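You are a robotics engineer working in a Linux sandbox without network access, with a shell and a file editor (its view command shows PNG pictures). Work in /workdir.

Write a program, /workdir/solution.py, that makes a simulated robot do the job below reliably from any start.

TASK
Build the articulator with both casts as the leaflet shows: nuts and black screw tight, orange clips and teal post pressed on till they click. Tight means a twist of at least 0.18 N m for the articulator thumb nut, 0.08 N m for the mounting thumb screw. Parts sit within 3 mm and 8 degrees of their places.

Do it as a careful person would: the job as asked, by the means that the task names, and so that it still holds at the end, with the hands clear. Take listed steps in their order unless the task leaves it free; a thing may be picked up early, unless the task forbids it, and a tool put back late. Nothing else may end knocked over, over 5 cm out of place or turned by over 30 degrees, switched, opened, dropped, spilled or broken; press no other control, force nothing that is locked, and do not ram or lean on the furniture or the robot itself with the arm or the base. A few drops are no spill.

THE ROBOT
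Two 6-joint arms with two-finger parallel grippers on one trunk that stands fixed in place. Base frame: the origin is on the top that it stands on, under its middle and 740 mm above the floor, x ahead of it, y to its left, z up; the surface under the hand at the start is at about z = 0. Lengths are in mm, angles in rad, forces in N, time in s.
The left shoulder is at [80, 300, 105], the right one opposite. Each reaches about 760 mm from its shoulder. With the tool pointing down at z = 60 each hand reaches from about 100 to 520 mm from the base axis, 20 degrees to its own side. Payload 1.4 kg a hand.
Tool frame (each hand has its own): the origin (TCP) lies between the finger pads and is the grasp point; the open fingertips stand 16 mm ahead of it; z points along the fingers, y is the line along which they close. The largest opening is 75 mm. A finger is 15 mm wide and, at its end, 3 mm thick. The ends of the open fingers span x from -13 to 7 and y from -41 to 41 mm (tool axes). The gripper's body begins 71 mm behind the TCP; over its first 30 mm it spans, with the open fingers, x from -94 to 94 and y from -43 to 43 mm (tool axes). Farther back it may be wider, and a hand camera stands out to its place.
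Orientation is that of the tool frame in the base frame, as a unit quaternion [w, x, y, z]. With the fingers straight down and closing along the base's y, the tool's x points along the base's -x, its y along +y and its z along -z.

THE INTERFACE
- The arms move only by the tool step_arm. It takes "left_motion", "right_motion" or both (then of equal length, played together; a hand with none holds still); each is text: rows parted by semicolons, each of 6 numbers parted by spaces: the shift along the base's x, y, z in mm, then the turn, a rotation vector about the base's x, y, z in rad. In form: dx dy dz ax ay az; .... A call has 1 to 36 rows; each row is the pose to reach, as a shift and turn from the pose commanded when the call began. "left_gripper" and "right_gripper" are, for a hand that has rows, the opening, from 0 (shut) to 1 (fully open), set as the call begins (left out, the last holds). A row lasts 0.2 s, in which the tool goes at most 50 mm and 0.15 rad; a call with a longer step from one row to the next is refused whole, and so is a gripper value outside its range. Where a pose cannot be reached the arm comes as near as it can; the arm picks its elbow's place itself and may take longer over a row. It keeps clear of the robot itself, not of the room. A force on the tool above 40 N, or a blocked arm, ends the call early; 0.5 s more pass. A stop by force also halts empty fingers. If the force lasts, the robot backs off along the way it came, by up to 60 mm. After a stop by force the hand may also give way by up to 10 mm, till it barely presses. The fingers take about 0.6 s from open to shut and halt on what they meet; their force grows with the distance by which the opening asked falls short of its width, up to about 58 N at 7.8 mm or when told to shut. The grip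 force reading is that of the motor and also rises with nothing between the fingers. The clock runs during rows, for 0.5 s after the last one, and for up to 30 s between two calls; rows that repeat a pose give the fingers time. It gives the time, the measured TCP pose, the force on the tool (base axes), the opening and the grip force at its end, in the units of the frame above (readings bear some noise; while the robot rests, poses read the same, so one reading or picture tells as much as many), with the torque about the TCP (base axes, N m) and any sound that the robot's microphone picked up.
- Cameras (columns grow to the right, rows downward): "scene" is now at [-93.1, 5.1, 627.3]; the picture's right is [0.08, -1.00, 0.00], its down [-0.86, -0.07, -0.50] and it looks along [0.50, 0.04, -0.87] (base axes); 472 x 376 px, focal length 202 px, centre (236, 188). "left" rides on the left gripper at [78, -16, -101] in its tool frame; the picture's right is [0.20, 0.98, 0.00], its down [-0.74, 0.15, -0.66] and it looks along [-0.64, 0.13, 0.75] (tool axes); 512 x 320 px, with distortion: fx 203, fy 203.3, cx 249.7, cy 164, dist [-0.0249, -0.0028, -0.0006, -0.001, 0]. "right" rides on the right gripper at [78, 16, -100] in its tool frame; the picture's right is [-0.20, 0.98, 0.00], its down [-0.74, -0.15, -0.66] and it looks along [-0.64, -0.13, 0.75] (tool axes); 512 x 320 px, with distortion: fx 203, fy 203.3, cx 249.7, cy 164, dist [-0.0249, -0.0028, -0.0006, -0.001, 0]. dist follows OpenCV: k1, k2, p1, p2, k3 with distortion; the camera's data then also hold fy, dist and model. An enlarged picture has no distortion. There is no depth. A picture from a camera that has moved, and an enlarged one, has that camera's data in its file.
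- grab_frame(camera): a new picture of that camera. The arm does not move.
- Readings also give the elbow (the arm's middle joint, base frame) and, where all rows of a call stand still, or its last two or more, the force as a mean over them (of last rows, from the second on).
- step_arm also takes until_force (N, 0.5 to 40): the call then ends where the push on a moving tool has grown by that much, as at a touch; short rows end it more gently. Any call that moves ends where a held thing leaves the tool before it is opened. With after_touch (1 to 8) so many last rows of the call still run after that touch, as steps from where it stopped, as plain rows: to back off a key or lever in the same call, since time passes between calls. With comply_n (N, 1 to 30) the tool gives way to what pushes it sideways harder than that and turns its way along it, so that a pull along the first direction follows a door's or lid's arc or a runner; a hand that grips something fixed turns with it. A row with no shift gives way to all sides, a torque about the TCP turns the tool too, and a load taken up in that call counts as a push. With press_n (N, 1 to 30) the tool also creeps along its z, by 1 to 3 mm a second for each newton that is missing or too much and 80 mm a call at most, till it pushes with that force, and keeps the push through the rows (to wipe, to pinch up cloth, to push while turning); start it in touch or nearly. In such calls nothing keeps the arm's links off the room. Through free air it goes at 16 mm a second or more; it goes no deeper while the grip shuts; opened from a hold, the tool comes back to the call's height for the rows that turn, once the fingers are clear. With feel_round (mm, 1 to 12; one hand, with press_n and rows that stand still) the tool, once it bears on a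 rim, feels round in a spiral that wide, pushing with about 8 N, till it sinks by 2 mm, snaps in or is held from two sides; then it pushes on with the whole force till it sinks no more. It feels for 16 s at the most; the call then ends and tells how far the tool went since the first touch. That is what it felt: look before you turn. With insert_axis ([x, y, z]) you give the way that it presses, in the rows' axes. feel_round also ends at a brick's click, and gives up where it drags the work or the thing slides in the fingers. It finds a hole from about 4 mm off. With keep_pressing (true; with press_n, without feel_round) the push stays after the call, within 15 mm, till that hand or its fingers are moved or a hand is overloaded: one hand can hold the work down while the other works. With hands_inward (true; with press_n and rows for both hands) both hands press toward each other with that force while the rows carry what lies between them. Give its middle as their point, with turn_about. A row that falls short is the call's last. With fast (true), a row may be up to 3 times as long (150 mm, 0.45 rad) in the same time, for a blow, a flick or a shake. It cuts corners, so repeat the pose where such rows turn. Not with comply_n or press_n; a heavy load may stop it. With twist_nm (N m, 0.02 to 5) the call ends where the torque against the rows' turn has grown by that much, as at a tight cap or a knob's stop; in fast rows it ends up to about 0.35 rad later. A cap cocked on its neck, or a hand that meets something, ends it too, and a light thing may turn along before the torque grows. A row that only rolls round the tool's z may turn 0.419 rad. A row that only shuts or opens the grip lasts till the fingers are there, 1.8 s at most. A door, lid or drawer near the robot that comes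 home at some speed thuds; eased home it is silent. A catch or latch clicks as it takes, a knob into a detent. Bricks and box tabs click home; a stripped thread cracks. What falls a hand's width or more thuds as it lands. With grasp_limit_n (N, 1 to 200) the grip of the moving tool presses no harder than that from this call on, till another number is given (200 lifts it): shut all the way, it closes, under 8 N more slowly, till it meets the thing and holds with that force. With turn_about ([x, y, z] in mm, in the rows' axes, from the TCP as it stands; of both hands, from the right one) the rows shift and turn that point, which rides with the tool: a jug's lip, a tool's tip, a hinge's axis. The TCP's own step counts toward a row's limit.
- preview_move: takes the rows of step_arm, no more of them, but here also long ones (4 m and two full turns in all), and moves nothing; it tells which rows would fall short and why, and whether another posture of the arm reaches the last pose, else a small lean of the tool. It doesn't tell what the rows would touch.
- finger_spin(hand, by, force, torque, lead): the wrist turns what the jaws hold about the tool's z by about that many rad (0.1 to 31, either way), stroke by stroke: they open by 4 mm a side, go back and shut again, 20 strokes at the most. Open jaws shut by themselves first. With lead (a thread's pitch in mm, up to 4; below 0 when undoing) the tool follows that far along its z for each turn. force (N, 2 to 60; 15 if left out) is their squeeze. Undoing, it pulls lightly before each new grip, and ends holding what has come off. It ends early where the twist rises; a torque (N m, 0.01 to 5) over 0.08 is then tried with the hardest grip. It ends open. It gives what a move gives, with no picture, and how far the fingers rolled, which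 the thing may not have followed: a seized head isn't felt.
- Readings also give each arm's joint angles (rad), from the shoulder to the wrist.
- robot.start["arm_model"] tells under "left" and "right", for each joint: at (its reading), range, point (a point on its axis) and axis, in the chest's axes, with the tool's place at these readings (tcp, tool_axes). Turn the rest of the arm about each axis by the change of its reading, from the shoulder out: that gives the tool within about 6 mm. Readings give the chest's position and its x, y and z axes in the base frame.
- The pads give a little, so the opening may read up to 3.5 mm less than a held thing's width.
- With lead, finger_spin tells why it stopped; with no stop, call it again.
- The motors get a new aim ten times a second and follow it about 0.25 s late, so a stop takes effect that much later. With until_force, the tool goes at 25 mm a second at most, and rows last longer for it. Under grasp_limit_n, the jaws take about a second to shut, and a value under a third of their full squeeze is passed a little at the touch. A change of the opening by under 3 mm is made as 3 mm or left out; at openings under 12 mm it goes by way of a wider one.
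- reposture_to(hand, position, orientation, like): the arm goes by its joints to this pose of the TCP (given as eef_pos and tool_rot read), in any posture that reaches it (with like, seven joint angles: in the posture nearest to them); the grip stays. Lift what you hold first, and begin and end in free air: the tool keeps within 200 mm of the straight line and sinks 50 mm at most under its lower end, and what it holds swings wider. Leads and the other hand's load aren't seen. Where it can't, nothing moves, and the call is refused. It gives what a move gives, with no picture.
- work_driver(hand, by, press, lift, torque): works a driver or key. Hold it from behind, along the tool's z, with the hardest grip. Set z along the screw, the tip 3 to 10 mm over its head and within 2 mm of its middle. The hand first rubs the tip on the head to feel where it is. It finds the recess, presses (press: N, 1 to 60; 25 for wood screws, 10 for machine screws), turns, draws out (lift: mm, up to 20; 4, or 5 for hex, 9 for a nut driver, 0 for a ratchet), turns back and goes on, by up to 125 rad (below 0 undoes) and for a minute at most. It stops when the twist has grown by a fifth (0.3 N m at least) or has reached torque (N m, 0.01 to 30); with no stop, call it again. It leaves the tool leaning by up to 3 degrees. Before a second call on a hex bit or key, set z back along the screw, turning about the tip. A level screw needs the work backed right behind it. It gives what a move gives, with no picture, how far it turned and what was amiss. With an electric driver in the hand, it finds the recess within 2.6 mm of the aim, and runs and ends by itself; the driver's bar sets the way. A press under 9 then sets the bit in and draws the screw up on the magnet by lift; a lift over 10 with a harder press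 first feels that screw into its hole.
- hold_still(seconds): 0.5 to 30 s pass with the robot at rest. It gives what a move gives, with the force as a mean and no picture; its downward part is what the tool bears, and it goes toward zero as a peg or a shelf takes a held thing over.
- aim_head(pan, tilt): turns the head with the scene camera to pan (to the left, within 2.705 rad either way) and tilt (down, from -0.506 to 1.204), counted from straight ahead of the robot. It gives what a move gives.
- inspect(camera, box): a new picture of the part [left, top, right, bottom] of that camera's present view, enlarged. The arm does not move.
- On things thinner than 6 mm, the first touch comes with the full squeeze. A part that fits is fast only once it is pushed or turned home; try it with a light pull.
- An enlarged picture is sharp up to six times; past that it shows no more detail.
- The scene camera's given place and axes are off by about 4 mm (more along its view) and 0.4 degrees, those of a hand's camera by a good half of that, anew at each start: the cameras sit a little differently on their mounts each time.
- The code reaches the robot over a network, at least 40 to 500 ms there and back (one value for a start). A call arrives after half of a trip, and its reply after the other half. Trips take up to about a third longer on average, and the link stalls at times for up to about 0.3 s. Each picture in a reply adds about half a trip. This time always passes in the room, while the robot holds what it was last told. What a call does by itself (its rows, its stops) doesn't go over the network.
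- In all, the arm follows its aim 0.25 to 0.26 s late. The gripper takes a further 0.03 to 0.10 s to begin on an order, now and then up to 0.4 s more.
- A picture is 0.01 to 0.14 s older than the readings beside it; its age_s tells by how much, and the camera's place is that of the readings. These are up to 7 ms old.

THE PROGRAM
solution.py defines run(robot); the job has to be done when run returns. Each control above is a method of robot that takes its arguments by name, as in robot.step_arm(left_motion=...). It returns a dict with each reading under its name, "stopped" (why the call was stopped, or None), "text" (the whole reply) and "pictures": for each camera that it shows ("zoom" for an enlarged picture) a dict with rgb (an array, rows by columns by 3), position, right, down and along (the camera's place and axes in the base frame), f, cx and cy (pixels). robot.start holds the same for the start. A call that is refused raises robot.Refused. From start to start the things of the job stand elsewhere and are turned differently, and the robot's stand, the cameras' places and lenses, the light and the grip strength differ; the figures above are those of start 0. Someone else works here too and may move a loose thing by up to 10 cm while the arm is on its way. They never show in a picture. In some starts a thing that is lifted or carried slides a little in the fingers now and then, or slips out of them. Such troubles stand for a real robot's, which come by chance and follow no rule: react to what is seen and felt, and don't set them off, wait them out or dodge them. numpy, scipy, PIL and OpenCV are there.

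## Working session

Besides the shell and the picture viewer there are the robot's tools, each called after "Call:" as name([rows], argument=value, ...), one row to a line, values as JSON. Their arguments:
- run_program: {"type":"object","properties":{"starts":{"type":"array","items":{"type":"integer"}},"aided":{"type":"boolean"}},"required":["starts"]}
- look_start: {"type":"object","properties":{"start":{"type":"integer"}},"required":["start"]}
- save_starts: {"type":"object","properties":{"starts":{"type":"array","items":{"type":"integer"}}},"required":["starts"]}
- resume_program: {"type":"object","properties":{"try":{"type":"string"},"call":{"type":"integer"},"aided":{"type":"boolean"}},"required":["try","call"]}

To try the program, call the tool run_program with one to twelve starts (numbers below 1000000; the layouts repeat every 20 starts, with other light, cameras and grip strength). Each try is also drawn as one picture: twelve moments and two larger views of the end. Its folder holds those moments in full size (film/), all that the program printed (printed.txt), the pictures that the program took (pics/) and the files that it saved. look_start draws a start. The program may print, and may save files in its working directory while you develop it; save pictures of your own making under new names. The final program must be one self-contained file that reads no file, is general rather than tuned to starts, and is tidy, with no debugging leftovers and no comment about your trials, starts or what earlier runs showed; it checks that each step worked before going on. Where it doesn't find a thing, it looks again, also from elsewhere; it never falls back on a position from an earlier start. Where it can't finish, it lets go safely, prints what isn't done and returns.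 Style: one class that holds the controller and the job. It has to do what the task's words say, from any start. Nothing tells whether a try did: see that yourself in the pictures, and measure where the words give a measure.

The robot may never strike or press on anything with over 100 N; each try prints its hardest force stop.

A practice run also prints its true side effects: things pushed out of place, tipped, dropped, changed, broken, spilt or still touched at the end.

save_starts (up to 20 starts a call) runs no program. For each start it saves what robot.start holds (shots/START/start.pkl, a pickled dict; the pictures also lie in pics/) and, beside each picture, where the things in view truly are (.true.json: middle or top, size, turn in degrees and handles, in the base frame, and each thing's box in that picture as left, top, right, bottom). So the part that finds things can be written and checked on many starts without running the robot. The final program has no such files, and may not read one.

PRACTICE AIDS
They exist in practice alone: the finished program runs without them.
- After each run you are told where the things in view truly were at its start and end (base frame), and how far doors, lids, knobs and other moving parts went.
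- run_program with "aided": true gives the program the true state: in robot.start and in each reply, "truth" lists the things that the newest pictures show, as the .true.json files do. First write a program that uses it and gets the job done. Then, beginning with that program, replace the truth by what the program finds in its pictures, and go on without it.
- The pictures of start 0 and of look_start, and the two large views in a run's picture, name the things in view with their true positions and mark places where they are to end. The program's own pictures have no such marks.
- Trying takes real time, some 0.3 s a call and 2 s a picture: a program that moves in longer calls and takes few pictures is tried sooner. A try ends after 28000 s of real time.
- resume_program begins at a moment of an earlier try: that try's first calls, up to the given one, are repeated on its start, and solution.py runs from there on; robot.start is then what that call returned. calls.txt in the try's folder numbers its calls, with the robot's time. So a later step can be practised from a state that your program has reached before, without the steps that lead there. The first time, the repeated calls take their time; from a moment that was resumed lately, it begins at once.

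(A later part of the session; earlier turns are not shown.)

```bash
cd /workdir && ls . src dev runs && wc -l src/*.py && cat src/geo.py
```

```text
.:
dev
pics
runs
shots
solution.py
src
src_v1
start0

dev:
armfit.py
armfit2.py
ba.py
ba2.py
base.py
cams.pkl
colours.py
dead.py
det.py
exp1.py
exp2.py
exp3.py
exp4.py
exp5.py
fing.py
fing2.py
fing3.py
finger.pkl
fit.pkl
kin.py
load.py
make.py
mk.py
models.py
mont.py
mount.pkl
off.py
snapl.py
stiff.py
t1.py
t1b.py
t2.py
t3.py
t4.py
t5.py
t6.py
t7.py
view.py
vis.py

runs:
002_start1
003_start0
004_start0
005_start0
006_start1
007_start1
008_start2
009_start0
010_start0
011_start0
012_start0
013_start0
014_start0
015_start0
016_start0
017_start0
018_start0
019_start0

src:
act.py
dbg.py
geo.py
kit.py
see.py
wrap.py
x_nut.py
x_p.py
x_spin.py
x_t.py
  576 src/act.py
   17 src/dbg.py
  333 src/geo.py
  108 src/kit.py
  457 src/see.py
  106 src/wrap.py
   32 src/x_nut.py
   26 src/x_p.py
   28 src/x_spin.py
   16 src/x_t.py
 1699 total
"""Builds the dental articulator with both casts, in the order of its leaflet.

Every thing is modelled as a few convex solids. One Kalman filter holds the poses of all things together
with the errors of both arms and of the cameras, and is corrected by fitting the models' outlines to the
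edges in each picture. Lengths are in mm and angles in rad, unless a name or comment says degrees.
"""
from types import SimpleNamespace as Record

import cv2
import numpy as np

DEG = np.pi / 180


# ---------------------------------------------------------------------------------------------- poses

def turn(vector):
    return cv2.Rodrigues(np.array(vector, float))[0]


def rotvec(rotation):
    return cv2.Rodrigues(np.ascontiguousarray(rotation[:3, :3]))[0].ravel()


def pose(shift=(0, 0, 0), rotation=np.eye(3)):
    result = np.eye(4)
    result[:3, :3], result[:3, 3] = rotation, shift
    return result


def twist(six):
    return pose(six[:3], turn(six[3:]))


def flat(x, y, z, yaw=0.0):
    return twist([x, y, z, 0, 0, yaw])


def up(height):
    return pose((0, 0, height))


def inverse(frame):
    return pose(-frame[:3, :3].T @ frame[:3, 3], frame[:3, :3].T)


def apply(frame, points):
    return np.asarray(points) @ frame[:3, :3].T + frame[:3, 3]


def skew(v):
    return np.array([[0, -v[2], v[1]], [v[2], 0, -v[0]], [-v[1], v[0], 0]])


def cross(a, b):
    return a[..., [1, 2, 0]] * b[..., [2, 0, 1]] - a[..., [2, 0, 1]] * b[..., [1, 2, 0]]


def adjoint(frame):
    """Carries a twist (shift, turn) from a frame's own axes into those of its parent."""
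    result = np.zeros((6, 6))
    result[:3, :3] = result[3:, 3:] = frame[:3, :3]
    result[:3, 3:] = skew(frame[:3, 3]) @ frame[:3, :3]
    return result


def norm(a):
    return np.linalg.norm(a, axis=-1)


def unit(a):
    return a / (norm(a)[..., None] + 1e-12)


def heading(frame):
    return np.arctan2(frame[1, 0], frame[0, 0])


def lean(frame):
    return np.arccos(np.clip(frame[2, 2], -1, 1))


def pointing_down(yaw, tilt):
    """Tool orientation with the fingers down, tilted toward the direction yaw, closing across it."""
    return turn([0, 0, yaw]) @ turn([0, -tilt, 0]) @ np.diag([-1.0, 1.0, -1.0])


# ---------------------------------------------------------------------------------------------- solids

def circle(radius, centre=(0, 0), corners=40):
    angles = (np.arange(corners) + 0.5) * 2 * np.pi / corners
    return centre + radius * np.c_[np.cos(angles), np.sin(angles)]


def mirrored(*half):
    return np.array(list(half) + [(x, -y) for x, y in half[::-1] if y], float)


def box(length, width, centre=(0, 0)):
    return mirrored((length / 2, width / 2), (-length / 2, width / 2)) + centre


def inset(polygon, depth):
    side = unit(np.roll(polygon, -1, 0) - polygon)
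    after = np.c_[side[:, 1], -side[:, 0]]
    before = np.roll(after, 1, 0)
    return polygon - depth * (after + before) / (1 + (after * before).sum(1))[:, None]


def rounded(polygon, radius):
    core = inset(polygon, radius)
    side = np.roll(core, -1, 0) - core
    after = np.arctan2(-side[:, 0], side[:, 1])
    before = np.roll(after, 1)
    angles = before[:, None] + np.linspace(0, 1, 4) * ((after - before) % (2 * np.pi))[:, None]
    return (core[:, None] + radius * np.dstack([np.cos(angles), np.sin(angles)])).reshape(-1, 2)


def loft(rings, frame=np.eye(4), seen=True, joined=None):
    """A convex solid through rings (polygon, height). It hides what is behind it; its outline is looked
    for in pictures if seen, apart from the rim of a joined end (0: bottom, 1: top)."""
    grid = apply(frame, [np.c_[polygon, np.full(len(polygon), z)] for polygon, z in rings])
    levels, corners = grid.shape[:2]
    following = np.roll(grid, -1, 1)
    walls = cross(following[1:] - grid[:-1], grid[1:] - following[:-1]).reshape(-1, 3)
    normals = unit(np.vstack([walls, -frame[:3, 2], frame[:3, 2]]))
    vertices = grid.reshape(-1, 3)
    vertex = np.arange(levels * corners).reshape(levels, corners)
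    wall, cap = vertex[:-1], len(walls)
    edges = np.vstack([
        np.c_[vertex.ravel(), np.roll(vertex, -1, 1).ravel(),
              np.r_[np.full(corners, cap), wall.ravel()], np.r_[wall.ravel(), np.full(corners, cap + 1)]],
        np.c_[wall.ravel(), vertex[1:].ravel(), wall.ravel(), np.roll(wall, 1, 1).ravel()]])
    along = [np.linspace(vertices[a], vertices[b], 1 + int(norm(vertices[a] - vertices[b]) / 5), False)
             for a, b in edges[:, :2]]
    points = np.vstack(along)
    points = points[np.unique(np.round(points / 2.5), axis=0, return_index=True)[1]]
    if joined is not None:
        edges = edges[(edges[:, 2:] != cap + joined).all(1)]
    return Record(vertices=vertices, normals=normals, offsets=(vertices @ normals.T).max(0), edges=edges,
                  points=points, solid=True, seen=seen)


def prism(polygon, bottom, top, lower_bevel=0.0, upper_bevel=0.0, **options):
    rings = [(inset(polygon, lower_bevel), bottom)] if lower_bevel else []
    rings += [(polygon, bottom + lower_bevel), (polygon, top - upper_bevel)]
    rings += [(inset(polygon, upper_bevel), top)] if upper_bevel else []
    return loft(rings, **options)


def peg(centre, radius, bottom, shoulder, top, tip_radius):
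    profile = [(radius, bottom), (radius, shoulder), (tip_radius, top)]
    return loft([(circle(r, centre, 20), z) for r, z in profile], joined=0)


def mark(polygon, height):
    """An outline drawn on an upward face, such as the rim of a hole."""
    index = np.arange(len(polygon))
    return Record(vertices=np.c_[polygon, np.full(len(polygon), height)], normals=np.array([[0, 0, 1.0]]),
                  offsets=np.array([height]), edges=np.c_[index, np.roll(index, -1), 0 * index, 0 * index],
                  points=np.zeros((0, 3)), solid=False, seen=True)


def shape(*solids):
    points = np.vstack([solid.points for solid in solids])
    return Record(solids=solids, points=points, low=points.min(0), high=points.max(0))


def depth_outside(body, points):
    """How far the nearest of some points, given in the body's frame, lies outside it; 50 at most."""
    near = points[((points > body.low - 25) & (points < body.high + 25)).all(1)]
    if not len(near):
        return 50.0
    return min((near @ s.normals.T - s.offsets).max(1).min() for s in body.solids if s.solid)


def gap(first, first_pose, second, second_pose):
    relative = inverse(first_pose) @ second_pose
    middle = apply(relative, (second.low + second.high) / 2)
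    if norm(middle - np.clip(middle, first.low, first.high)) > norm(second.high - second.low) / 2 + 25:
        return 50.0
    return min(depth_outside(first, apply(relative, second.points)),
               depth_outside(second, apply(inverse(relative), first.points)))


def gripper_shape(opening, camera):
    """Fingers, sliders, body and camera of a hand, in its tool frame."""
    sections = [(-52.0, 5.7, -65.2, 3.6, 23.8, 19.6), (-12.8, 5.2, -29.9, 0.7, 7.6, 2.5),
                (14.0, 4.9, -7.0, 0.0, 2.85, 3.25)]
    solids = []
    for side in (1, -1):
        rings = []
        for z, front, back, inner, front_outer, back_outer in sections:
            ring = np.array([(front, inner), (front, front_outer), (back, back_outer), (back, inner)])
            rings.append((((ring + [0, opening / 2]) * [1, side])[::side], z))
        solids += [loft(rings[:2], seen=False), loft(rings[1:], joined=0),
                   prism(box(78, 32, (-32, side * (opening / 2 + 13))), -76, -52, seen=False)]
    return shape(*solids, prism(box(104, 90, (-43, 0)), -135, -66, seen=False),
                 prism(box(30, 30), -30, -2, frame=camera, seen=False))


def link_shape(length, radius):
    return shape(prism(circle(radius, corners=8), -radius / 2, length + radius / 2, seen=False))


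# ---------------------------------------------------------------------------------------------- pictures

def project(view, points):
    """Pixels of points that are given in the camera's frame."""
    depth = np.maximum(points[..., 2], 1e-3)
    x, y = points[..., 0] / depth, points[..., 1] / depth
    if view.distortion is not None:
        k1, k2, p1, p2 = view.distortion[:4]
        r = np.minimum(x * x + y * y, 3.0)
        radial = 1 + k1 * r + k2 * r * r
        x, y = (x * radial + 2 * p1 * x * y + p2 * (r + 2 * x * x),
                y * radial + 2 * p2 * x * y + p1 * (r + 2 * y * y))
    return np.stack([x, y], -1) * view.focal + view.centre


def in_view(view, points, pixels):
    return ((points[..., 2] > 20) & (norm(points[..., :2]) < 1.7 * points[..., 2])
            & (pixels > 3).all(-1) & (pixels < view.size - 4).all(-1))


def sample(image, pixels):
    listed = pixels.reshape(-1, 2).astype(np.float32)
    padded = np.vstack([listed, np.zeros((1000 - len(listed) % 1000, 2), np.float32)]).reshape(-1, 1000, 2)
    values = cv2.remap(image, padded, None, cv2.INTER_LINEAR, borderMode=cv2.BORDER_REPLICATE)
    return values.reshape((-1,) + image.shape[2:])[:len(listed)].reshape(pixels.shape[:-1] + image.shape[2:])


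def make_view(picture, camera):
    rgb = np.asarray(picture["rgb"], np.float32)
    return Record(camera=camera, rgb=rgb, size=np.array(rgb.shape[1::-1]), distortion=picture.get("dist"),
                  focal=np.array([picture["f"], picture.get("fy", picture["f"])]),
                  centre=np.array([picture["cx"], picture["cy"]]) - 0.5,
                  image=cv2.GaussianBlur(22 * np.sqrt(rgb + 10), (0, 0), 0.6), gradients={}, hits={})


def camera_pose(picture):
    u, _, vt = np.linalg.svd(np.c_[picture["right"], picture["down"], picture["along"]])
    return pose(picture["position"], u @ vt)


def hidden(points, bodies):
    """Which points (camera frame) lie behind one of the bodies, each a shape and its pose there."""
    result = np.zeros(len(points), bool)
    reach = norm(points)
    for body, frame in bodies:
        middle = apply(frame, (body.low + body.high) / 2)
        near = norm(cross(points, middle)) < reach * norm(body.high - body.low) / 2
        back = inverse(frame)
        for solid in body.solids:
            index = np.flatnonzero(near & ~result)
            if not solid.solid or not len(index):
                continue
            rate = points[index] @ back[:3, :3].T @ solid.normals.T
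            crossing = (solid.offsets - 0.05 - solid.normals @ back[:3, 3]) / np.where(rate, rate, 1e-9)
            enters = np.where(rate < 0, crossing, 0).max(1)
            leaves = np.where(rate >= 0, crossing, 1).min(1)
            result[index[(enters < leaves) & (enters < 0.999)]] = True
    return result


def outline(view, body, frame, spacing):
    """Points (camera frame) along a body's outline, with the outward normal of each in the picture."""
    eye = inverse(frame)[:3, 3]
    rows = [np.zeros((0, 9))]
    for solid in body.solids:
        if not solid.seen:
            continue
        facing = (solid.normals @ eye > solid.offsets)[solid.edges[:, 2:]]
        edges = solid.edges[facing[:, 0] != facing[:, 1] if solid.solid else facing[:, 0]]
        vertices = apply(frame, solid.vertices)
        a, b = vertices[edges[:, 0]], vertices[edges[:, 1]]
        apparent = norm(cross(unit(a + b), b - a)) / np.maximum(np.maximum(a[:, 2], b[:, 2]), 60)
        ends = np.r_[0, np.cumsum(apparent * view.focal[0] / spacing)]
        places = np.arange(0.5, ends[-1])
        k = np.searchsorted(ends, places) - 1
        points = a[k] + ((places - ends[k]) / np.diff(ends)[k])[:, None] * (b - a)[k]
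        rows.append(np.c_[points, unit(b - a)[k], unit(points - vertices.mean(0))])
    points, along, outward = np.split(np.vstack(rows), 3, 1)
    pixels = project(view, points)
    normals = unit(project(view, points + 0.01 * along) - pixels)[:, ::-1] * [1, -1]
    normals *= np.where(((project(view, points + 0.01 * outward) - pixels) * normals).sum(1) < 0, -1, 1)[:, None]
    keep = in_view(view, points, pixels)
    return points[keep], normals[keep]


def find_edges(view, pixels, normals, reach):
    """Offset along its normal from each pixel to the likeliest edge within its reach, and its strength."""
    span = np.ceil(reach.max()) + 1.5
    steps = np.arange(-span, span + 0.1, 0.5)
    line = pixels[:, None] + steps[:, None] * normals[:, None]
    beside = 1.2 * normals[:, None, ::-1] * [1, -1]
    colours = sample(view.image, np.stack([line - beside, line, line + beside])).mean(0)
    strength, steps = norm(colours[:, 4:] - colours[:, :-4]), steps[3:-3]
    left, middle, right = strength[:, :-2], strength[:, 1:-1], strength[:, 2:]
    distance = np.abs(steps) / reach[:, None]
    merit = np.sqrt(middle) * np.exp(-0.8 * distance ** 2) * (middle >= left) * (middle > right) * (distance <= 1)
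    best = np.arange(len(pixels)), merit.argmax(1)
    bend = np.minimum(left[best] - 2 * middle[best] + right[best], -1e-6)
    offsets = steps[best[1]] + np.clip(0.25 * (left[best] - right[best]) / bend, -0.25, 0.25)
    return offsets, middle[best] * (merit[best] > 0)


def edge_score(view, pixels, normals, blur):
    """From 0 to 1: how well outlines (last two axes of pixels) lie on edges that run the same way."""
    if blur not in view.gradients:
        smooth = cv2.GaussianBlur(view.image, (0, 0), blur)
        gx, gy = (cv2.Sobel(smooth, cv2.CV_32F, *order) * blur / 8 for order in ((1, 0), (0, 1)))
        view.gradients[blur] = np.dstack([(gx * gx).sum(2), (gx * gy).sum(2), (gy * gy).sum(2)])
    weights = np.c_[normals[:, 0] ** 2, 2 * normals[:, 0] * normals[:, 1], normals[:, 1] ** 2]
    strength = np.sqrt(np.maximum((sample(view.gradients[blur], pixels) * weights).sum(-1), 0))
    inside = (pixels > 0).all(-1) & (pixels < view.size).all(-1)
    return np.where(inside, strength / (strength + 10), 0.25).mean(-1)


def support(hits, things, unseen=0.0):
    """The share of some things' outlines that a fit found on edges."""
    flags = np.concatenate([hits.get(thing.name, []) for thing in things])
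    return flags.mean() if len(flags) >= 14 else unseen


def blueness(rgb):
    return np.log(rgb[..., 2] + 12) - np.log(rgb[..., 0] + 12)


def tints(rgb, reference):
    """Colours as red against green, blue against green and lightness, all relative to a reference."""
    ratio = np.log(rgb + 12) - np.log(reference + 12)
    return np.stack([ratio[..., 0] - ratio[..., 1], ratio[..., 2] - ratio[..., 1], ratio.mean(-1)], -1)
```

```bash
cd /workdir && cat src/kit.py
```

```text
# ---------------------------------------------------------------------------------------------- the kit

def kind(name, *solids, **facts):
    """A kind of part. Its frame is at its foot; x points to the articulator's back when it is built in.

    symmetry  how many turns about z look alike; 0 for a round part
    rest      height of its foot over the mat where it lies ready
    rough     how far its true outline may lie from the model's
    colour    middle and spread of its tint, relative to the mat's
    grips     (direction in degrees, x, y, width) of each way to take it; direction None means any
    tips      height of the fingertips over its foot when it is held
    squeeze   grip force in N
    tilt      the best tilt of the hand, in degrees
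    entry     how far over its seat it first meets what guides it
    span      distance from its axis of the features that must meet
    proud     how far over its place it stays until it is screwed down or pressed on
    torque    the twist in N m to tighten it with, well over what it needs
    clicks    whether it is pressed on
    """
    usual = dict(symmetry=1, rest=0.0, rough=0.1, squeeze=30, tilt=15, span=0.0, proud=0.0,
                 torque=0.0, clicks=False)
    return Record(name=name, shape=shape(*solids), **{**usual, **facts})


BOTH = (1, -1)
CAST = mirrored((25, 20), (20, 27), (8, 29.5), (-19, 22), (-29, 0))
TEETH = mirrored((17, 26), (0, 24), (-14, 17), (-23, 5))
KEY = mirrored((9.5, 12), (-9.5, 4.7))
CAST_GRIPS = [(0, 8, 0, 59), (180, 8, 0, 59), (90, -2, 0, 54), (-90, -2, 0, 54),
              (60, -1, -8, 58), (-120, -1, -8, 58), (-60, -1, 8, 58), (120, -1, 8, 58)]
GREY = ((0.15, -0.11, 0.25), (0.08, 0.07, 0.48))
WHITE = ((0.19, -0.17, 0.45), (0.08, 0.07, 0.42))

MAT = kind("mat", prism(rounded(box(239.9, 959.6), 3), -5, 0, 0, 2.1), symmetry=2, rough=0.5,
           colour=((0, 0, -0.1), (0.08, 0.07, 0.35)))
BASE = kind(
    "base", prism(rounded(mirrored((95.8, 77.8), (51.7, 77.8), (-81.8, 23.9)), 7.7), 0, 13.9, 2.5, 0.8),
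    *(peg((74, 60 * s), 4, 13.9, 103.8, 105, 2.8) for s in BOTH),
    *(peg((0, 18 * s), 3.05, 13.9, 16.2, 21, 1.5) for s in BOTH), peg((-62, 0), 4.1, 13.9, 14.4, 21, 2.5),
    colour=((0.13, -0.1, -0.4), (0.07, 0.07, 0.28)), rough=0.15)
HOLDER = kind("holder", prism(box(75.6, 31.3), 0, 21.4), symmetry=2, rough=0.4,
              colour=((0.05, -0.05, -0.8), (0.09, 0.09, 0.48)))
SLEEVE = kind(
    "sleeve", prism(circle(9.56), 0, 62, 0.67, 0.67), mark(circle(4.43), 62),
    symmetry=0, colour=GREY, grips=[(None, 0, 0, 19)], tips=36, entry=91)
BRIDGE = kind(
    "bridge", prism(rounded(box(150, 24), 5.7), 0, 12, 0.55, 0.55),
    *(mark(circle(4.47, (60 * s, 0)), 12) for s in BOTH),
    *(loft([(box(8.1, 6.1, (20 * s, 7.5 * t)), 12), (box(8.1, 6.1, (20 * s, 7.5 * t)), 33),
            (box(5.7, 2.2, (20 * s, 8.3 * t)), 36)], joined=0) for s in BOTH for t in BOTH),
    symmetry=2, colour=GREY, grips=[(d, x, 0, 24) for d in (0, 180) for x in (0, 10, -10)],
    tips=1.5, squeeze=45, entry=29, span=60)
NUT = kind(
    "thumb nut", prism(circle(13.8), 5.1, 15, 0.1, 1.1), prism(circle(9.2), 0, 5.1, 0.3, joined=1),
    mark(circle(4.3), 15), symmetry=0, rough=0.2, colour=((0.31, -0.64, -0.2), (0.13, 0.22, 0.45)),
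    grips=[(None, 0, 0, 27.6)], tips=3, entry=9.5, proud=7.5, torque=0.36)
LOWER_PLATE = kind(
    "lower plate", prism(circle(27.95, corners=60), 0, 10, 0.1, 1),
    *(mark(circle(3.32, (0, 18 * s)), 10) for s in BOTH), prism(KEY, 10, 15, 0, 1.3, seen=False),
    mark(inset(KEY, 1.3), 15), colour=((-0.32, 0.33, -0.1), (0.16, 0.14, 0.35)),
    grips=[(None, 0, 0, 56)], tips=1.5, entry=7, span=18)
TABLE = kind(
    "pin table", prism(circle(16), 0, 13.5, 0.9, 0.8),
    symmetry=0, rough=0.2, colour=WHITE, grips=[(None, 0, 0, 32)], tips=2, entry=7)
LOWER_CAST = kind(
    "lower cast", prism(CAST, 0, 16.1, 0.9, 0.8), prism(TEETH, 16.1, 28, seen=False),
    colour=((0.25, -0.52, 0.15), (0.09, 0.14, 0.42)), grips=CAST_GRIPS, tips=3, entry=5, span=12)
WAX = kind(
    "wax bite", prism(rounded(mirrored((16.8, 28.5), (-3, 27.2), (-17.6, 19.9), (-25.3, 8.1)), 4.3), 0, 9, 0.7),
    rough=0.25, colour=((0.88, 0.38, 0), (0.35, 0.22, 0.5)), tips=1.5, squeeze=6, entry=5, span=20,
    grips=[(0, 8, 0, 56), (180, 8, 0, 56), (90, -4, 0, 42), (-90, -4, 0, 42)])
UPPER_CAST = kind(
    "upper cast", prism(CAST, 12.3, 28.2, 0.4, 0.7), prism(TEETH, 0, 12.3, seen=False),
    prism(KEY, 28.2, 33, 0, 1.3, seen=False), colour=WHITE, grips=CAST_GRIPS, tips=13, entry=5, span=20)
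UPPER_PLATE = kind(
    "upper plate", prism(circle(27.97, corners=60), 0, 12.4, 0.15, 1.5), mark(circle(6.3), 12.4),
    mark(mirrored((-13, 6.2), (-25.4, 0)), 12.4), colour=((-0.55, -0.53, -0.17), (0.27, 0.17, 0.35)),
    grips=[(None, 0, 0, 56)], tips=2, entry=5, span=12)
ARM = kind(
    "upper arm", prism(rounded(box(155, 30.5, (1.5, 0)), 3.9), 0, 8, 0.45, 0.45),
    prism(circle(3.35, corners=20), -30.1, 30.1, 0.5, 0.5, frame=twist([74.6, 0, 4, 90 * DEG, 0, 0])),
    peg((40, 0), 3.5, 8, 13.5, 15.7, 2.2), mark(circle(4.8), 8), mark(circle(5.3, (-62, 0)), 8),
    rest=7, rough=0.15, colour=GREY, grips=[(0, 4, 0, 30.5), (180, 4, 0, 30.5)], tips=1, squeeze=50, entry=20, span=74)
CLIP = kind(
    "clip", prism(rounded(box(27.9, 15.05), 2.9), 0, 13.1, 0.75, 0.75),
    symmetry=2, colour=((0.62, -0.8, -0.1), (0.17, 0.32, 0.48)), grips=[(0, 0, 0, 15), (180, 0, 0, 15)],
    tips=2.5, squeeze=200, tilt=10, entry=10, span=10, clicks=True)
POST = kind(
    "post", prism(circle(7.44), 0, 28, 0.35, 2.1),
    symmetry=0, colour=((-0.72, -0.13, -0.35), (0.32, 0.13, 0.45)), grips=[(None, 0, 0, 15)],
    tips=10, squeeze=200, tilt=10, entry=8, clicks=True)
PIN = kind(
    "incisal pin", prism(circle(7.45), 77.9, 96, 1.7, 1.7), prism(circle(3.5, corners=20), 0, 77.9, 1, joined=1),
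    symmetry=0, colour=((1.05, -0.28, -0.35), (0.32, 0.22, 0.45)), grips=[(None, 0, 0, 15)], tips=77, entry=73)
SCREW = kind(
    "thumb screw", prism(circle(13.2), 14.4, 26, 0.9, 0.9), prism(circle(3, corners=20), 0, 14.4, 1, joined=1),
    symmetry=0, rest=10.5, rough=0.2, colour=((0.17, -0.15, -0.8), (0.08, 0.07, 0.42)),
    grips=[(None, 0, 0, 26.4)], tips=16, entry=14.4, torque=0.2)

# The leaflet's order: each part with its place on the base as x, y, z and a turn in degrees.
LEAFLET = [
    (SLEEVE, 74, -60, 14, 0), (SLEEVE, 74, 60, 14, 0), (BRIDGE, 74, 0, 76, 90),
    (NUT, 74, 60, 88, 0), (NUT, 74, -60, 88, 0), (LOWER_PLATE, 0, 0, 14, 0), (TABLE, -62, 0, 14, 0),
    (LOWER_CAST, 0, 0, 24, 0), (WAX, 0, 0, 48, 0), (UPPER_CAST, 0, 0, 53, 0), (UPPER_PLATE, 0, 0, 81, 0),
    (ARM, 0, 0, 93, 0), (CLIP, 74, -20, 102, 0), (CLIP, 74, 20, 102, 0),
    (POST, 40, 0, 101, 0), (PIN, -62, 0, 27, 0), (SCREW, 0, 0, 86.6, 0)]
```

```bash
cd /workdir && cat src/see.py
```

```text
# ---------------------------------------------------------------------------------------------- the robot

JOINTS = [0, 1, 3, 4, 5, 6]                                    # the real ones among the seven that are read
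LINK_WEIGHTS = 9.81e-3 * np.array([0, 1.47, 0.98, 0.47, 0.4, 0.7])     # N m for each mm of lever
SAG = DEG * np.array([0, 0.055, 0.12, 0.5, 1.0, 0])           # bending behind the encoders, for each N m
PLAY = DEG * np.array([0.12, 0.07, 0.07, 0.12, 0.12, 0.12])   # what a joint's reading is off by, anew each move
STICKING = np.array([7, 11, 10, 12, 10, 8]) / 1000            # a joint's way back that undoes its friction
STIFFNESS = np.array([80, 80, 80, 10, 10, 5])                  # of the joints, in N m for each rad
LINKS = [link_shape(60, 50), link_shape(264, 42), link_shape(252, 38), link_shape(110, 45)]
WIDEST = 75.0
MAT_TOP = 8.0


def arm_links(points):
    """Column, upper arm, forearm and wrist as shapes with their poses, from the points of the joints."""
    ends = [(points[0] - [0, 0, 30], points[0]), points[1:3], points[2:4], points[[3, 5]]]
    turns = [cross(np.array([0, 0, 1.0]), unit(b - a)) for a, b in ends]
    return [(link, pose(a, turn(unit(axis) * np.arctan2(norm(axis), unit(b - a)[2]))))
            for link, (a, b), axis in zip(LINKS, ends, turns)]


class Builder:
    """The controller and the job."""

    def __init__(self, robot):
        self.robot = robot
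        self.random = np.random.default_rng(0)
        self.state, self.spread = np.zeros(0), np.zeros((0, 0))
        self.hands = [self.new_hand(side) for side in ("left", "right")]
        self.head = self.new_frame("scene", None, np.eye(4), [4, 4, 8], [0.4] * 3)
        self.mat, self.base, self.holder = (self.new_thing(k, k.name) for k in (MAT, BASE, HOLDER))
        self.parts = [self.new_thing(step[0], f"{step[0].name} ({n + 1})") for n, step in enumerate(LEAFLET)]
        self.things = [self.mat, self.base, self.holder] + self.parts
        self.mat_colours, self.stands = {}, []
        self.done = 0
        self.read(robot.start)

    # ------------------------------------------------------------------ what is known, and how well

    def new_slot(self, deviations, values=0.0):
        first = len(self.state)
        self.state = np.r_[self.state, values + np.zeros(6)]
        self.spread = np.pad(self.spread, (0, 6))
        self.spread[first:, first:] = np.diag(np.square(deviations))
        return slice(first, first + 6)

    def new_frame(self, name, parent, anchor, shift=(0, 0, 0), degrees=(0, 0, 0)):
        slot = self.new_slot(np.r_[shift, DEG * np.array(degrees)])
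        return Record(name=name, parent=parent, anchor=anchor, slot=slot)

    def new_thing(self, its_kind, name):
        thing = self.new_frame(name, None, None)
        thing.kind, thing.known = its_kind, False
        return thing

    def new_hand(self, side):
        start = self.robot.start
        model = start["arm_model"][side]
        points = np.array(model["point"])[JOINTS]
        u, _, vt = np.linalg.svd(np.transpose(model["tool_axes"]))
        low, high = np.array(model["range"])[JOINTS].T
        hand = Record(
            name=side, zero=np.array(model["at"])[JOINTS], low=low + 0.04, high=high - 0.04,
            points=points - points[0], axes=unit(np.array(model["axis"])[JOINTS]),
            tool=pose(model["tcp"] - points[0], u @ vt), held=None, shapes={}, lag=np.zeros(6),
            foot=self.new_frame("foot", None, pose(points[0] + start["chest position"]), [5] * 3, [1.2] * 3),
            offset=self.new_slot([3 * DEG] * 6), sag=self.new_slot(0.5 * SAG, SAG), play=self.new_slot(PLAY))
        hand.joints = hand.aim = np.array(start[side + "_joint angles"])[JOINTS]
        read_pose = hand.foot.anchor @ self.kinematics(hand, hand.joints)[0]
        mount = inverse(read_pose) @ camera_pose(start["pictures"][side])
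        hand.camera = self.new_frame(side, hand, mount, [2.5] * 3, [0.4] * 3)
        return hand

    def forget(self, slot, deviations):
        self.state[slot] = self.spread[slot] = self.spread[:, slot] = 0
        self.spread[slot, slot] = np.diag(np.square(deviations))

    def loosen(self, frame, shift, degrees, axes=np.eye(4)):
        """Allows for a frame having moved by about so much, along and about axes given in the frame."""
        carry = adjoint(axes) * np.r_[shift, DEG * np.array(degrees)]
        self.spread[frame.slot, frame.slot] += carry @ carry.T

    def assume(self, thing, where, shift, degrees):
        thing.parent, thing.anchor, thing.known = None, where, True
        self.forget(thing.slot, np.r_[shift, DEG * np.array(degrees)])

    def attach(self, thing, parent):
        """From now on the thing rides with the parent (None: with nothing), where it is now."""
        (where, its_rates), (parent_pose, parent_rates) = self.locate(thing), self.locate(parent)
        change = np.eye(len(self.state))
        change[thing.slot] = adjoint(inverse(where)) @ (its_rates - parent_rates)
        self.spread = change @ self.spread @ change.T
        self.state[thing.slot] = 0
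        thing.parent, thing.anchor = parent, inverse(parent_pose) @ where

    def expect(self, thing, relative, shift, degrees):
        """Takes in that a thing lies at about this pose in its parent's frame."""
        miss = inverse(thing.anchor @ twist(self.state[thing.slot])) @ relative
        noise = np.diag(np.square(np.r_[shift, DEG * np.array(degrees)]))
        gain = self.spread[:, thing.slot] @ np.linalg.inv(self.spread[thing.slot, thing.slot] + noise)
        self.state += gain @ np.r_[miss[:3, 3], rotvec(miss)]
        self.spread -= gain @ self.spread[thing.slot]

    @staticmethod
    def kinematics(hand, joints):
        """The tool's pose and the joints' points and axes for a perfect arm, in its foot's frame."""
        frame, points, axes = np.eye(4), [], []
        for point, axis, angle in zip(hand.points, hand.axes, joints - hand.zero):
            points.append(apply(frame, point))
            axes.append(frame[:3, :3] @ axis)
            rotation = turn(axis * angle)
            frame = frame @ pose(point - rotation @ point, rotation)
        return frame @ hand.tool, np.array(points), np.array(axes)

    def posture(self, hand, joints):
        """The true arm at these readings: tool pose, joint points, joint screws and gravity's torques."""
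        tool, points, axes = self.kinematics(hand, joints)
        centres = np.vstack([points[0], (points[1:4] + points[2:5]) / 2, points[5], apply(tool, [-44, 0, -85])])
        levers = np.array([LINK_WEIGHTS[j:] @ (centres[j:] - points[j]) for j in range(6)])
        torques = (cross(levers, np.array([0, 0, -1.0])) * axes).sum(1)
        bent = joints + self.state[hand.offset] + self.state[hand.sag] * torques
        tool, points, axes = self.kinematics(hand, bent)
        foot = hand.foot.anchor @ twist(self.state[hand.foot.slot])
        points, axes = apply(foot, points), axes @ foot[:3, :3].T
        return foot @ tool, points, np.c_[cross(points, axes), axes].T, torques

    def joints(self, hand):
        return hand.joints + self.state[hand.play]

    def locate(self, frame):
        """The pose of a frame or a hand's tool, and the twist (base axes) that each state entry gives it."""
        if frame is None:
            return np.eye(4), np.zeros((6, len(self.state)))
        if frame in self.hands:
            where, _, screws, torques = self.posture(frame, self.joints(frame))
            rates = self.locate(frame.foot)[1]
            rates[:, frame.offset] = rates[:, frame.play] = screws
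            rates[:, frame.sag] = screws * torques
            return where, rates
        where, rates = self.locate(frame.parent)
        where = where @ frame.anchor @ twist(self.state[frame.slot])
        rates[:, frame.slot] += adjoint(where)
        return where, rates

    def where(self, frame):
        if frame is None:
            return np.eye(4)
        if frame in self.hands:
            return self.posture(frame, self.joints(frame))[0]
        return self.where(frame.parent) @ frame.anchor @ twist(self.state[frame.slot])

    def relative(self, frame, to):
        """As locate, but in another frame's axes."""
        (where, rates), (other, other_rates) = self.locate(frame), self.locate(to)
        return inverse(other) @ where, adjoint(inverse(other)) @ (rates - other_rates)

    def read(self, reply):
        for hand in self.hands:
            joints = np.array(reply[hand.name + "_joint angles"])[JOINTS]
            if (joints != hand.joints).any():
                self.forget(hand.play, PLAY)
                self.spread[hand.offset, hand.offset] += np.diag(np.abs(joints - hand.joints)) * (0.04 * DEG) ** 2
            hand.joints, hand.force, hand.torque = joints, reply[hand.name + "_wrist_force"], reply[hand.name + "_ft_torque"]
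            hand.width = reply[hand.name + "_gripper_width"]
            hand.body = self.gripper(hand, hand.width)

    @staticmethod
    def gripper(hand, opening):
        opening = round(float(np.clip(opening, 0.5, WIDEST + 1)), 1)
        if opening not in hand.shapes:
            hand.shapes[opening] = gripper_shape(opening, hand.camera.anchor)
        return hand.shapes[opening]

    def call(self, control, **arguments):
        reply = getattr(self.robot, control)(**arguments)
        if "left_joint angles" in reply:
            self.read(reply)
        return reply

    # ------------------------------------------------------------------ fitting the models to a picture

    def shown(self):
        return [t for t in self.things if t.known and (t.parent is not self.base or self.base.known)]

    def family(self, thing):
        return [thing] + [t for t in self.things if t.parent is thing]

    def bodies(self, view, without=()):
        """All that may hide something in this view, as shapes with their poses in the camera's frame."""
        found = [(t.kind.shape, self.where(t)) for t in self.shown() if t is not self.mat and t not in without]
        for hand in self.hands:
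            found += [(hand.body, self.where(hand))] + arm_links(self.posture(hand, self.joints(hand))[1])
        back = inverse(self.where(view.camera))
        return [(body, back @ where) for body, where in found]

    def outlines(self, view, things, spacing=4, fingers=False):
        """The visible outline of each thing, and if asked of the empty fingers before a hand's camera."""
        wanted = [(t, t.kind.shape, t.kind.rough) for t in things]
        hand = view.camera.parent
        if fingers and hand and not hand.held and hand.width > 25:
            wanted.append((hand, hand.body, 0.25))
        found = []
        for frame, body, rough in wanted:
            where, rates = self.relative(frame, view.camera)
            points, normals = outline(view, body, where, spacing)
            found.append(Record(frame=frame, points=points, normals=normals, rates=rates, rough=rough))
        visible = ~hidden(np.vstack([line.points for line in found]), self.bodies(view))
        for line in found:
            keep, visible = np.split(visible, [len(line.points)])
            line.points, line.normals = line.points[keep], line.normals[keep]
        return [line for line in found if len(line.points) > 3]

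    def snap(self, view, things, rates, tries=600):
        """Searches the twists that the state's doubt allows for the one that puts the things' outlines best
        on edges, and moves the state there. Rates tells what twist the state gives them. Returns the score."""
        lines = self.outlines(view, things)
        if not lines:
            return 0.0
        every = 1 + sum(len(line.points) for line in lines) // 220
        points = np.vstack([line.points for line in lines])[::every]
        normals = np.vstack([line.normals for line in lines])[::every]
        values, vectors = np.linalg.eigh(rates @ self.spread @ rates.T)
        scale = np.sqrt(np.maximum(values, 1e-12))

        def pixels(draws):
            six = (draws * scale) @ vectors.T
            return project(view, points + six[:, None, :3] + cross(six[:, None, 3:], points))

        draws = self.random.normal(size=(tries, 6))
        draws[0] = 0
        extent = np.median(norm(pixels(draws[:50]) - project(view, points)))
        step = 0.4
        while True:
            blur = 4 if extent * step > 7 else 2 if extent * step > 2.5 else 1
            scores = edge_score(view, pixels(draws), normals, blur) - 0.001 * (draws ** 2).sum(1)
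            best = np.argsort(-scores)[:tries // 30]
            if extent * step < 0.3:
                break
            draws = np.vstack([draws[best], np.repeat(draws[best], 29, 0)
                               + step * self.random.normal(size=(29 * len(best), 6))])
            step *= 0.55
        self.state += self.spread @ rates.T @ vectors @ (draws[best[0]] / scale)
        return scores[best[0]]

    def measure(self, view, things, share, origin):
        """Each outline's offsets to the edges found near it, as linear equations in the state less origin.

        Three more unknowns for each outline take up what lighting and blur do to all its points alike."""
        lines = self.outlines(view, things, fingers=self.mat in things)
        for line in lines:
            points, pixels = line.points, project(view, line.points)
            slopes = np.stack([((project(view, points + 0.01 * axis) - pixels) * line.normals).sum(1)
                               for axis in np.eye(3)], 1) / 0.01
            rows = np.c_[slopes, cross(points, slopes)]
            line.noise = np.hypot(0.3, line.rough * norm(slopes))
            doubt = np.sqrt(np.abs(((rows @ (line.rates @ self.spread @ line.rates.T)) * rows).sum(1)))
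            line.reach = 1.2 + 2.5 * line.noise + share * np.minimum(2.5 * doubt, 4 + view.focal[0] / 100)
            line.offsets, strength = find_edges(view, pixels, line.normals, line.reach)
            line.valid = strength > 9
            line.target = line.offsets + rows @ (line.rates @ (self.state - origin))
            line.rows = np.c_[rows, line.noise[:, None] * np.c_[np.full(len(rows), 0.5), 0.35 * line.normals]]
            line.misses = line.offsets
        return lines

    def fit(self, view, things, origin):
        """One Kalman step from the state origin, begun at the present state. Returns, for each thing's name,
        which points of its outline then lie on edges."""
        size = len(self.state)
        for share in (1, 0.5, 0.2, 0):
            lines = self.measure(view, things, share, origin)
            for _ in range(4):
                information, pull, solved = np.zeros((size, size)), np.zeros(size), []
                for line in lines:
                    weights = line.valid / line.noise ** 2 / (1 + len(line.noise) / 60)
                    weights = weights / (1 + (line.misses / (0.35 * line.reach)) ** 2) ** 2
                    normal = (line.rows.T * weights) @ np.c_[line.rows, line.target]
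                    extra = np.linalg.solve(normal[6:, 6:9] + np.eye(3), normal[6:])
                    reduced = normal[:6] - normal[:6, 6:9] @ extra
                    information += line.rates.T @ reduced[:, :6] @ line.rates
                    pull += line.rates.T @ reduced[:, 9]
                    solved.append(extra)
                posterior = np.linalg.solve(np.eye(size) + self.spread @ information, self.spread)
                self.state = origin + posterior @ pull
                for line, extra in zip(lines, solved):
                    six = line.rates @ (self.state - origin)
                    line.misses = line.target - line.rows @ np.r_[six, extra[:, 9] - extra[:, :6] @ six]
        self.spread = (posterior + posterior.T) / 2
        return {line.frame.name: line.valid & (np.abs(line.misses) < 2.2 * line.noise) for line in lines}

    def take_in(self, view):
        """Corrects the state with a picture, unless it makes no sense. A held part is searched for in the
        fingers if it slid. What doesn't fit is left out, and is unknown if the bare mat shows in its place."""
        origin, prior, things = self.state.copy(), self.spread.copy(), self.shown()
        held = next((t for t in things if t.parent in self.hands), None)
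        rates = self.relative(self.mat, view.camera)[1]
        unsure, slid = np.trace(rates[3:] @ prior @ rates[3:].T) > (0.8 * DEG) ** 2, False
        while True:
            still = [t for t in things if t is not held]
            if unsure:
                self.snap(view, still, rates, 6000)
            if slid and held in things:
                self.snap(view, [held], self.relative(held, view.camera)[1], 1500)
            view.hits.update(self.fit(view, things, origin))
            shares = [support(view.hits, [t]) for t in still if support(view.hits, [t], None) is not None]
            if unsure and (len(shares) < 3 or np.median(shares) < 0.65):
                self.state, self.spread, view.hits = origin, prior, {}
                return False
            poor = [t for t in things[1:] if support(view.hits, [t], 1) < 0.45]
            if held and not slid:
                change = (self.state - origin)[held.slot]
                slid = held in poor or change @ np.linalg.pinv(prior[held.slot, held.slot]) @ change > 16
                if slid:
                    self.state, self.spread = origin.copy(), prior
                    self.loosen(held, (4, 0.5, 4), (2, 8, 2), inverse(held.anchor) @ up(8))
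                    prior = self.spread.copy()
                    continue
            if not poor:
                return True
            for thing in poor:
                thing.known = thing.parent is not None or not self.bare(view, thing)
            things = [t for t in things if t not in poor]
            self.state, self.spread = origin.copy(), prior.copy()

    def refit(self, view, thing, shift, degrees):
        """Searches for a thing round where it was thought to be. Tells whether it was found there."""
        state, spread, family = self.state.copy(), self.spread.copy(), self.family(thing)
        self.loosen(thing, shift, degrees, up(thing.kind.shape.high[2] / 2))
        self.snap(view, family, self.relative(thing, view.camera)[1], 4000)
        view.hits.update(self.fit(view, family, state))
        if support(view.hits, family) > 0.72:
            return True
        self.state, self.spread = state, spread
        return False

    # ------------------------------------------------------------------ finding things

    def mat_colour(self, view):
        """The mat's colour as this camera sees it."""
        spots = self.random.uniform(-1, 1, (4000, 3)) * [110, 470, 0]
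        spots = apply(self.relative(self.mat, view.camera)[0], spots)
        pixels = project(view, spots)
        free = in_view(view, spots, pixels) & ~hidden(spots, self.bodies(view))
        if free.sum() > 100:
            colours = sample(view.rgb, pixels[free])
            ranked = colours[np.argsort(blueness(colours))]
            self.mat_colours[view.camera.name] = np.median(ranked[len(ranked) // 2:-len(ranked) // 5], 0)
        return self.mat_colours.get(view.camera.name, self.mat_colours.get("scene"))

    def coloured(self, view, its_kind):
        middle, spread = its_kind.colour
        colours = tints(cv2.GaussianBlur(view.rgb, (0, 0), 0.8), self.mat_colour(view))
        return np.float32((np.abs(colours - middle) < spread).all(-1))

    def bare(self, view, thing):
        """Whether most of the thing's place is in sight and shows the mat."""
        solid = thing.kind.shape.solids[0]
        points = apply(self.relative(thing, view.camera)[0], 0.8 * solid.points + 0.2 * solid.points.mean(0))
        pixels = project(view, points)
        seen = in_view(view, points, pixels) & ~hidden(points, self.bodies(view, self.family(thing)))
        return seen.mean() > 0.5 and sample(self.coloured(view, MAT), pixels[seen]).mean() > 0.6

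    def colour_map(self, view, thing):
        """1 where the picture has the thing's colour, 0 where not, and in between where that can't be told."""
        result = self.coloured(view, thing.kind)
        stands_in = [self.holder] if thing.kind in (PIN, SCREW) else []
        for body, frame in self.bodies(view, stands_in):
            for solid in body.solids:
                points = apply(frame, solid.points)
                points = points[(points[:, 2] > 10) & (norm(points[:, :2]) < 1.75 * points[:, 2])]
                if len(points) > 2:
                    cv2.fillConvexPoly(result, cv2.convexHull(np.int32(np.round(project(view, points)))), 0.5)
        result[[0, -1]] = result[:, [0, -1]] = 0.5
        return result

    def candidates(self, view, thing):
        """Poses on the mat in which the thing would cover pixels of its own colour, the best first."""
        its_kind, colours = thing.kind, self.colour_map(view, thing)
        solid = its_kind.shape.solids[0]
        centre = (solid.vertices.min(0) + solid.vertices.max(0)) / 2
        inner = self.random.permutation(solid.points - centre)[:60]
        inner *= np.resize([0.88, 0.88, 0.6], len(inner))[:, None]
        radius = norm(solid.vertices[:, :2] - centre[:2]).max()
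        step = np.clip(radius / 8, 1.5, 4)
        to_camera = self.relative(self.mat, view.camera)[0]
        xs, ys = np.meshgrid(np.arange(-170, 170, step), np.arange(-530, 530, step))
        spots = np.c_[xs.ravel(), ys.ravel(), np.full(xs.size, its_kind.rest + centre[2])]
        seen = apply(to_camera, spots)
        pixels = project(view, seen)
        nearby = cv2.blur(np.float32(colours == 1), (1 + int(view.focal[0] / 40),) * 2)
        spots = spots[in_view(view, seen, pixels) & (sample(nearby, pixels) > 0.15)]
        period = 2 * np.pi / max(its_kind.symmetry, 1)
        found = [np.zeros((0, 5))]
        for yaw in np.arange(0, period, step / radius) if its_kind.symmetry else [0.0]:
            offsets = apply(flat(0, 0, 0, yaw), inner)
            scores = sample(colours, project(view, apply(to_camera, spots[:, None] + offsets))).mean(1)
            found.append(np.c_[spots, np.full(len(spots), yaw), scores][scores > 0.68 - 0.02 * len(self.family(thing)[1:])])
        found, chosen = np.vstack(found), []
        while len(found) and len(chosen) < 16:
            best = found[found[:, 4].argmax()]
            chosen.append(self.where(self.mat) @ flat(*best[:4]) @ pose(-centre))
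            turned = np.abs((found[:, 3] - best[3] + period / 2) % period - period / 2)
            found = found[(norm(found[:, :2] - best[:2]) > 0.5 * radius) | (turned > 20 * DEG)]
        return [where for where in chosen if all(
            gap(its_kind.shape, where, t.kind.shape, self.where(t)) > -3 for t in self.shown()
            if t not in (self.mat, self.holder))]

    def seek(self, view, thing):
        """Looks for an unknown thing anywhere on the mat in this view."""
        state, spread, former = self.state.copy(), self.spread.copy(), thing.anchor
        turning, family, rated = (1 if thing.kind.symmetry else 0), self.family(thing), []
        for where in self.candidates(view, thing):
            for shift, degrees in ((3, 12), (1.5, 3)):
                self.assume(thing, where, (shift, shift, 0), (0, 0, degrees * turning))
                rates = adjoint(inverse(self.where(view.camera))) @ self.locate(thing)[1]
                score = self.snap(view, family, rates, 300)
                where = self.where(thing)
            rated.append((score, where))
        for _, where in sorted(rated, key=lambda pair: -pair[0])[:2]:
            self.state, self.spread = state.copy(), spread.copy()
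            self.assume(thing, where, (2, 2, 0.05), (0.05, 0.05, 3 * turning))
            points = apply(self.relative(thing, view.camera)[0], thing.kind.shape.solids[0].points)
            in_sight = in_view(view, points, project(view, points)) & ~hidden(points, self.bodies(view, family))
            if in_sight.mean() > 0.7 and support(self.fit(view, family, self.state.copy()), family) > 0.66:
                return True
        self.state, self.spread, thing.anchor, thing.known = state, spread, former, False
        return False

    def seek_all(self, view):
        """Looks for every unknown thing, the large ones first so that they can't be taken for small ones."""
        unknown = [t for t in self.things[1:] if not t.known and t.parent is None]
        for thing in sorted(unknown, key=lambda t: -norm((t.kind.shape.high - t.kind.shape.low)[:2])):
            if thing.kind is not SCREW or self.holder.known:
                self.seek(view, thing)

    def find_mat(self, picture):
        """Finds the blue mat in a picture of the head's camera."""
        self.head.anchor = camera_pose(picture)
        view = make_view(picture, self.head)
        grid = np.dstack(np.meshgrid(np.arange(-320, 321, 4.0), np.arange(-720, 721, 4.0), [0.0]))
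        best, level = 0.0, None
        for degrees in sorted(range(-30, 31, 2), key=abs):
            frame = flat(300, 0, MAT_TOP, degrees * DEG)
            blue = blueness(sample(view.rgb, project(view, apply(inverse(self.head.anchor) @ frame, grid))))
            level = np.percentile(blue, 91) if level is None else level
            cover = cv2.blur(np.float32(np.abs(blue - level) < 0.07), (60, 240), borderType=cv2.BORDER_CONSTANT)
            if cover.max() > best:
                best, where = cover.max(), frame @ pose(grid[cover > cover.max() - 0.002].mean(0))
        if best < 0.3:
            return False
        self.assume(self.mat, where, (4, 12, 0), (0, 0, 1))
        self.snap(view, [self.mat], self.relative(self.mat, self.head)[1], 1500)
        self.mat.known = support(self.fit(view, [self.mat], self.state.copy()), [self.mat]) > 0.55
        if self.mat.known:
            self.mat_colour(view)
        return self.mat.known
```

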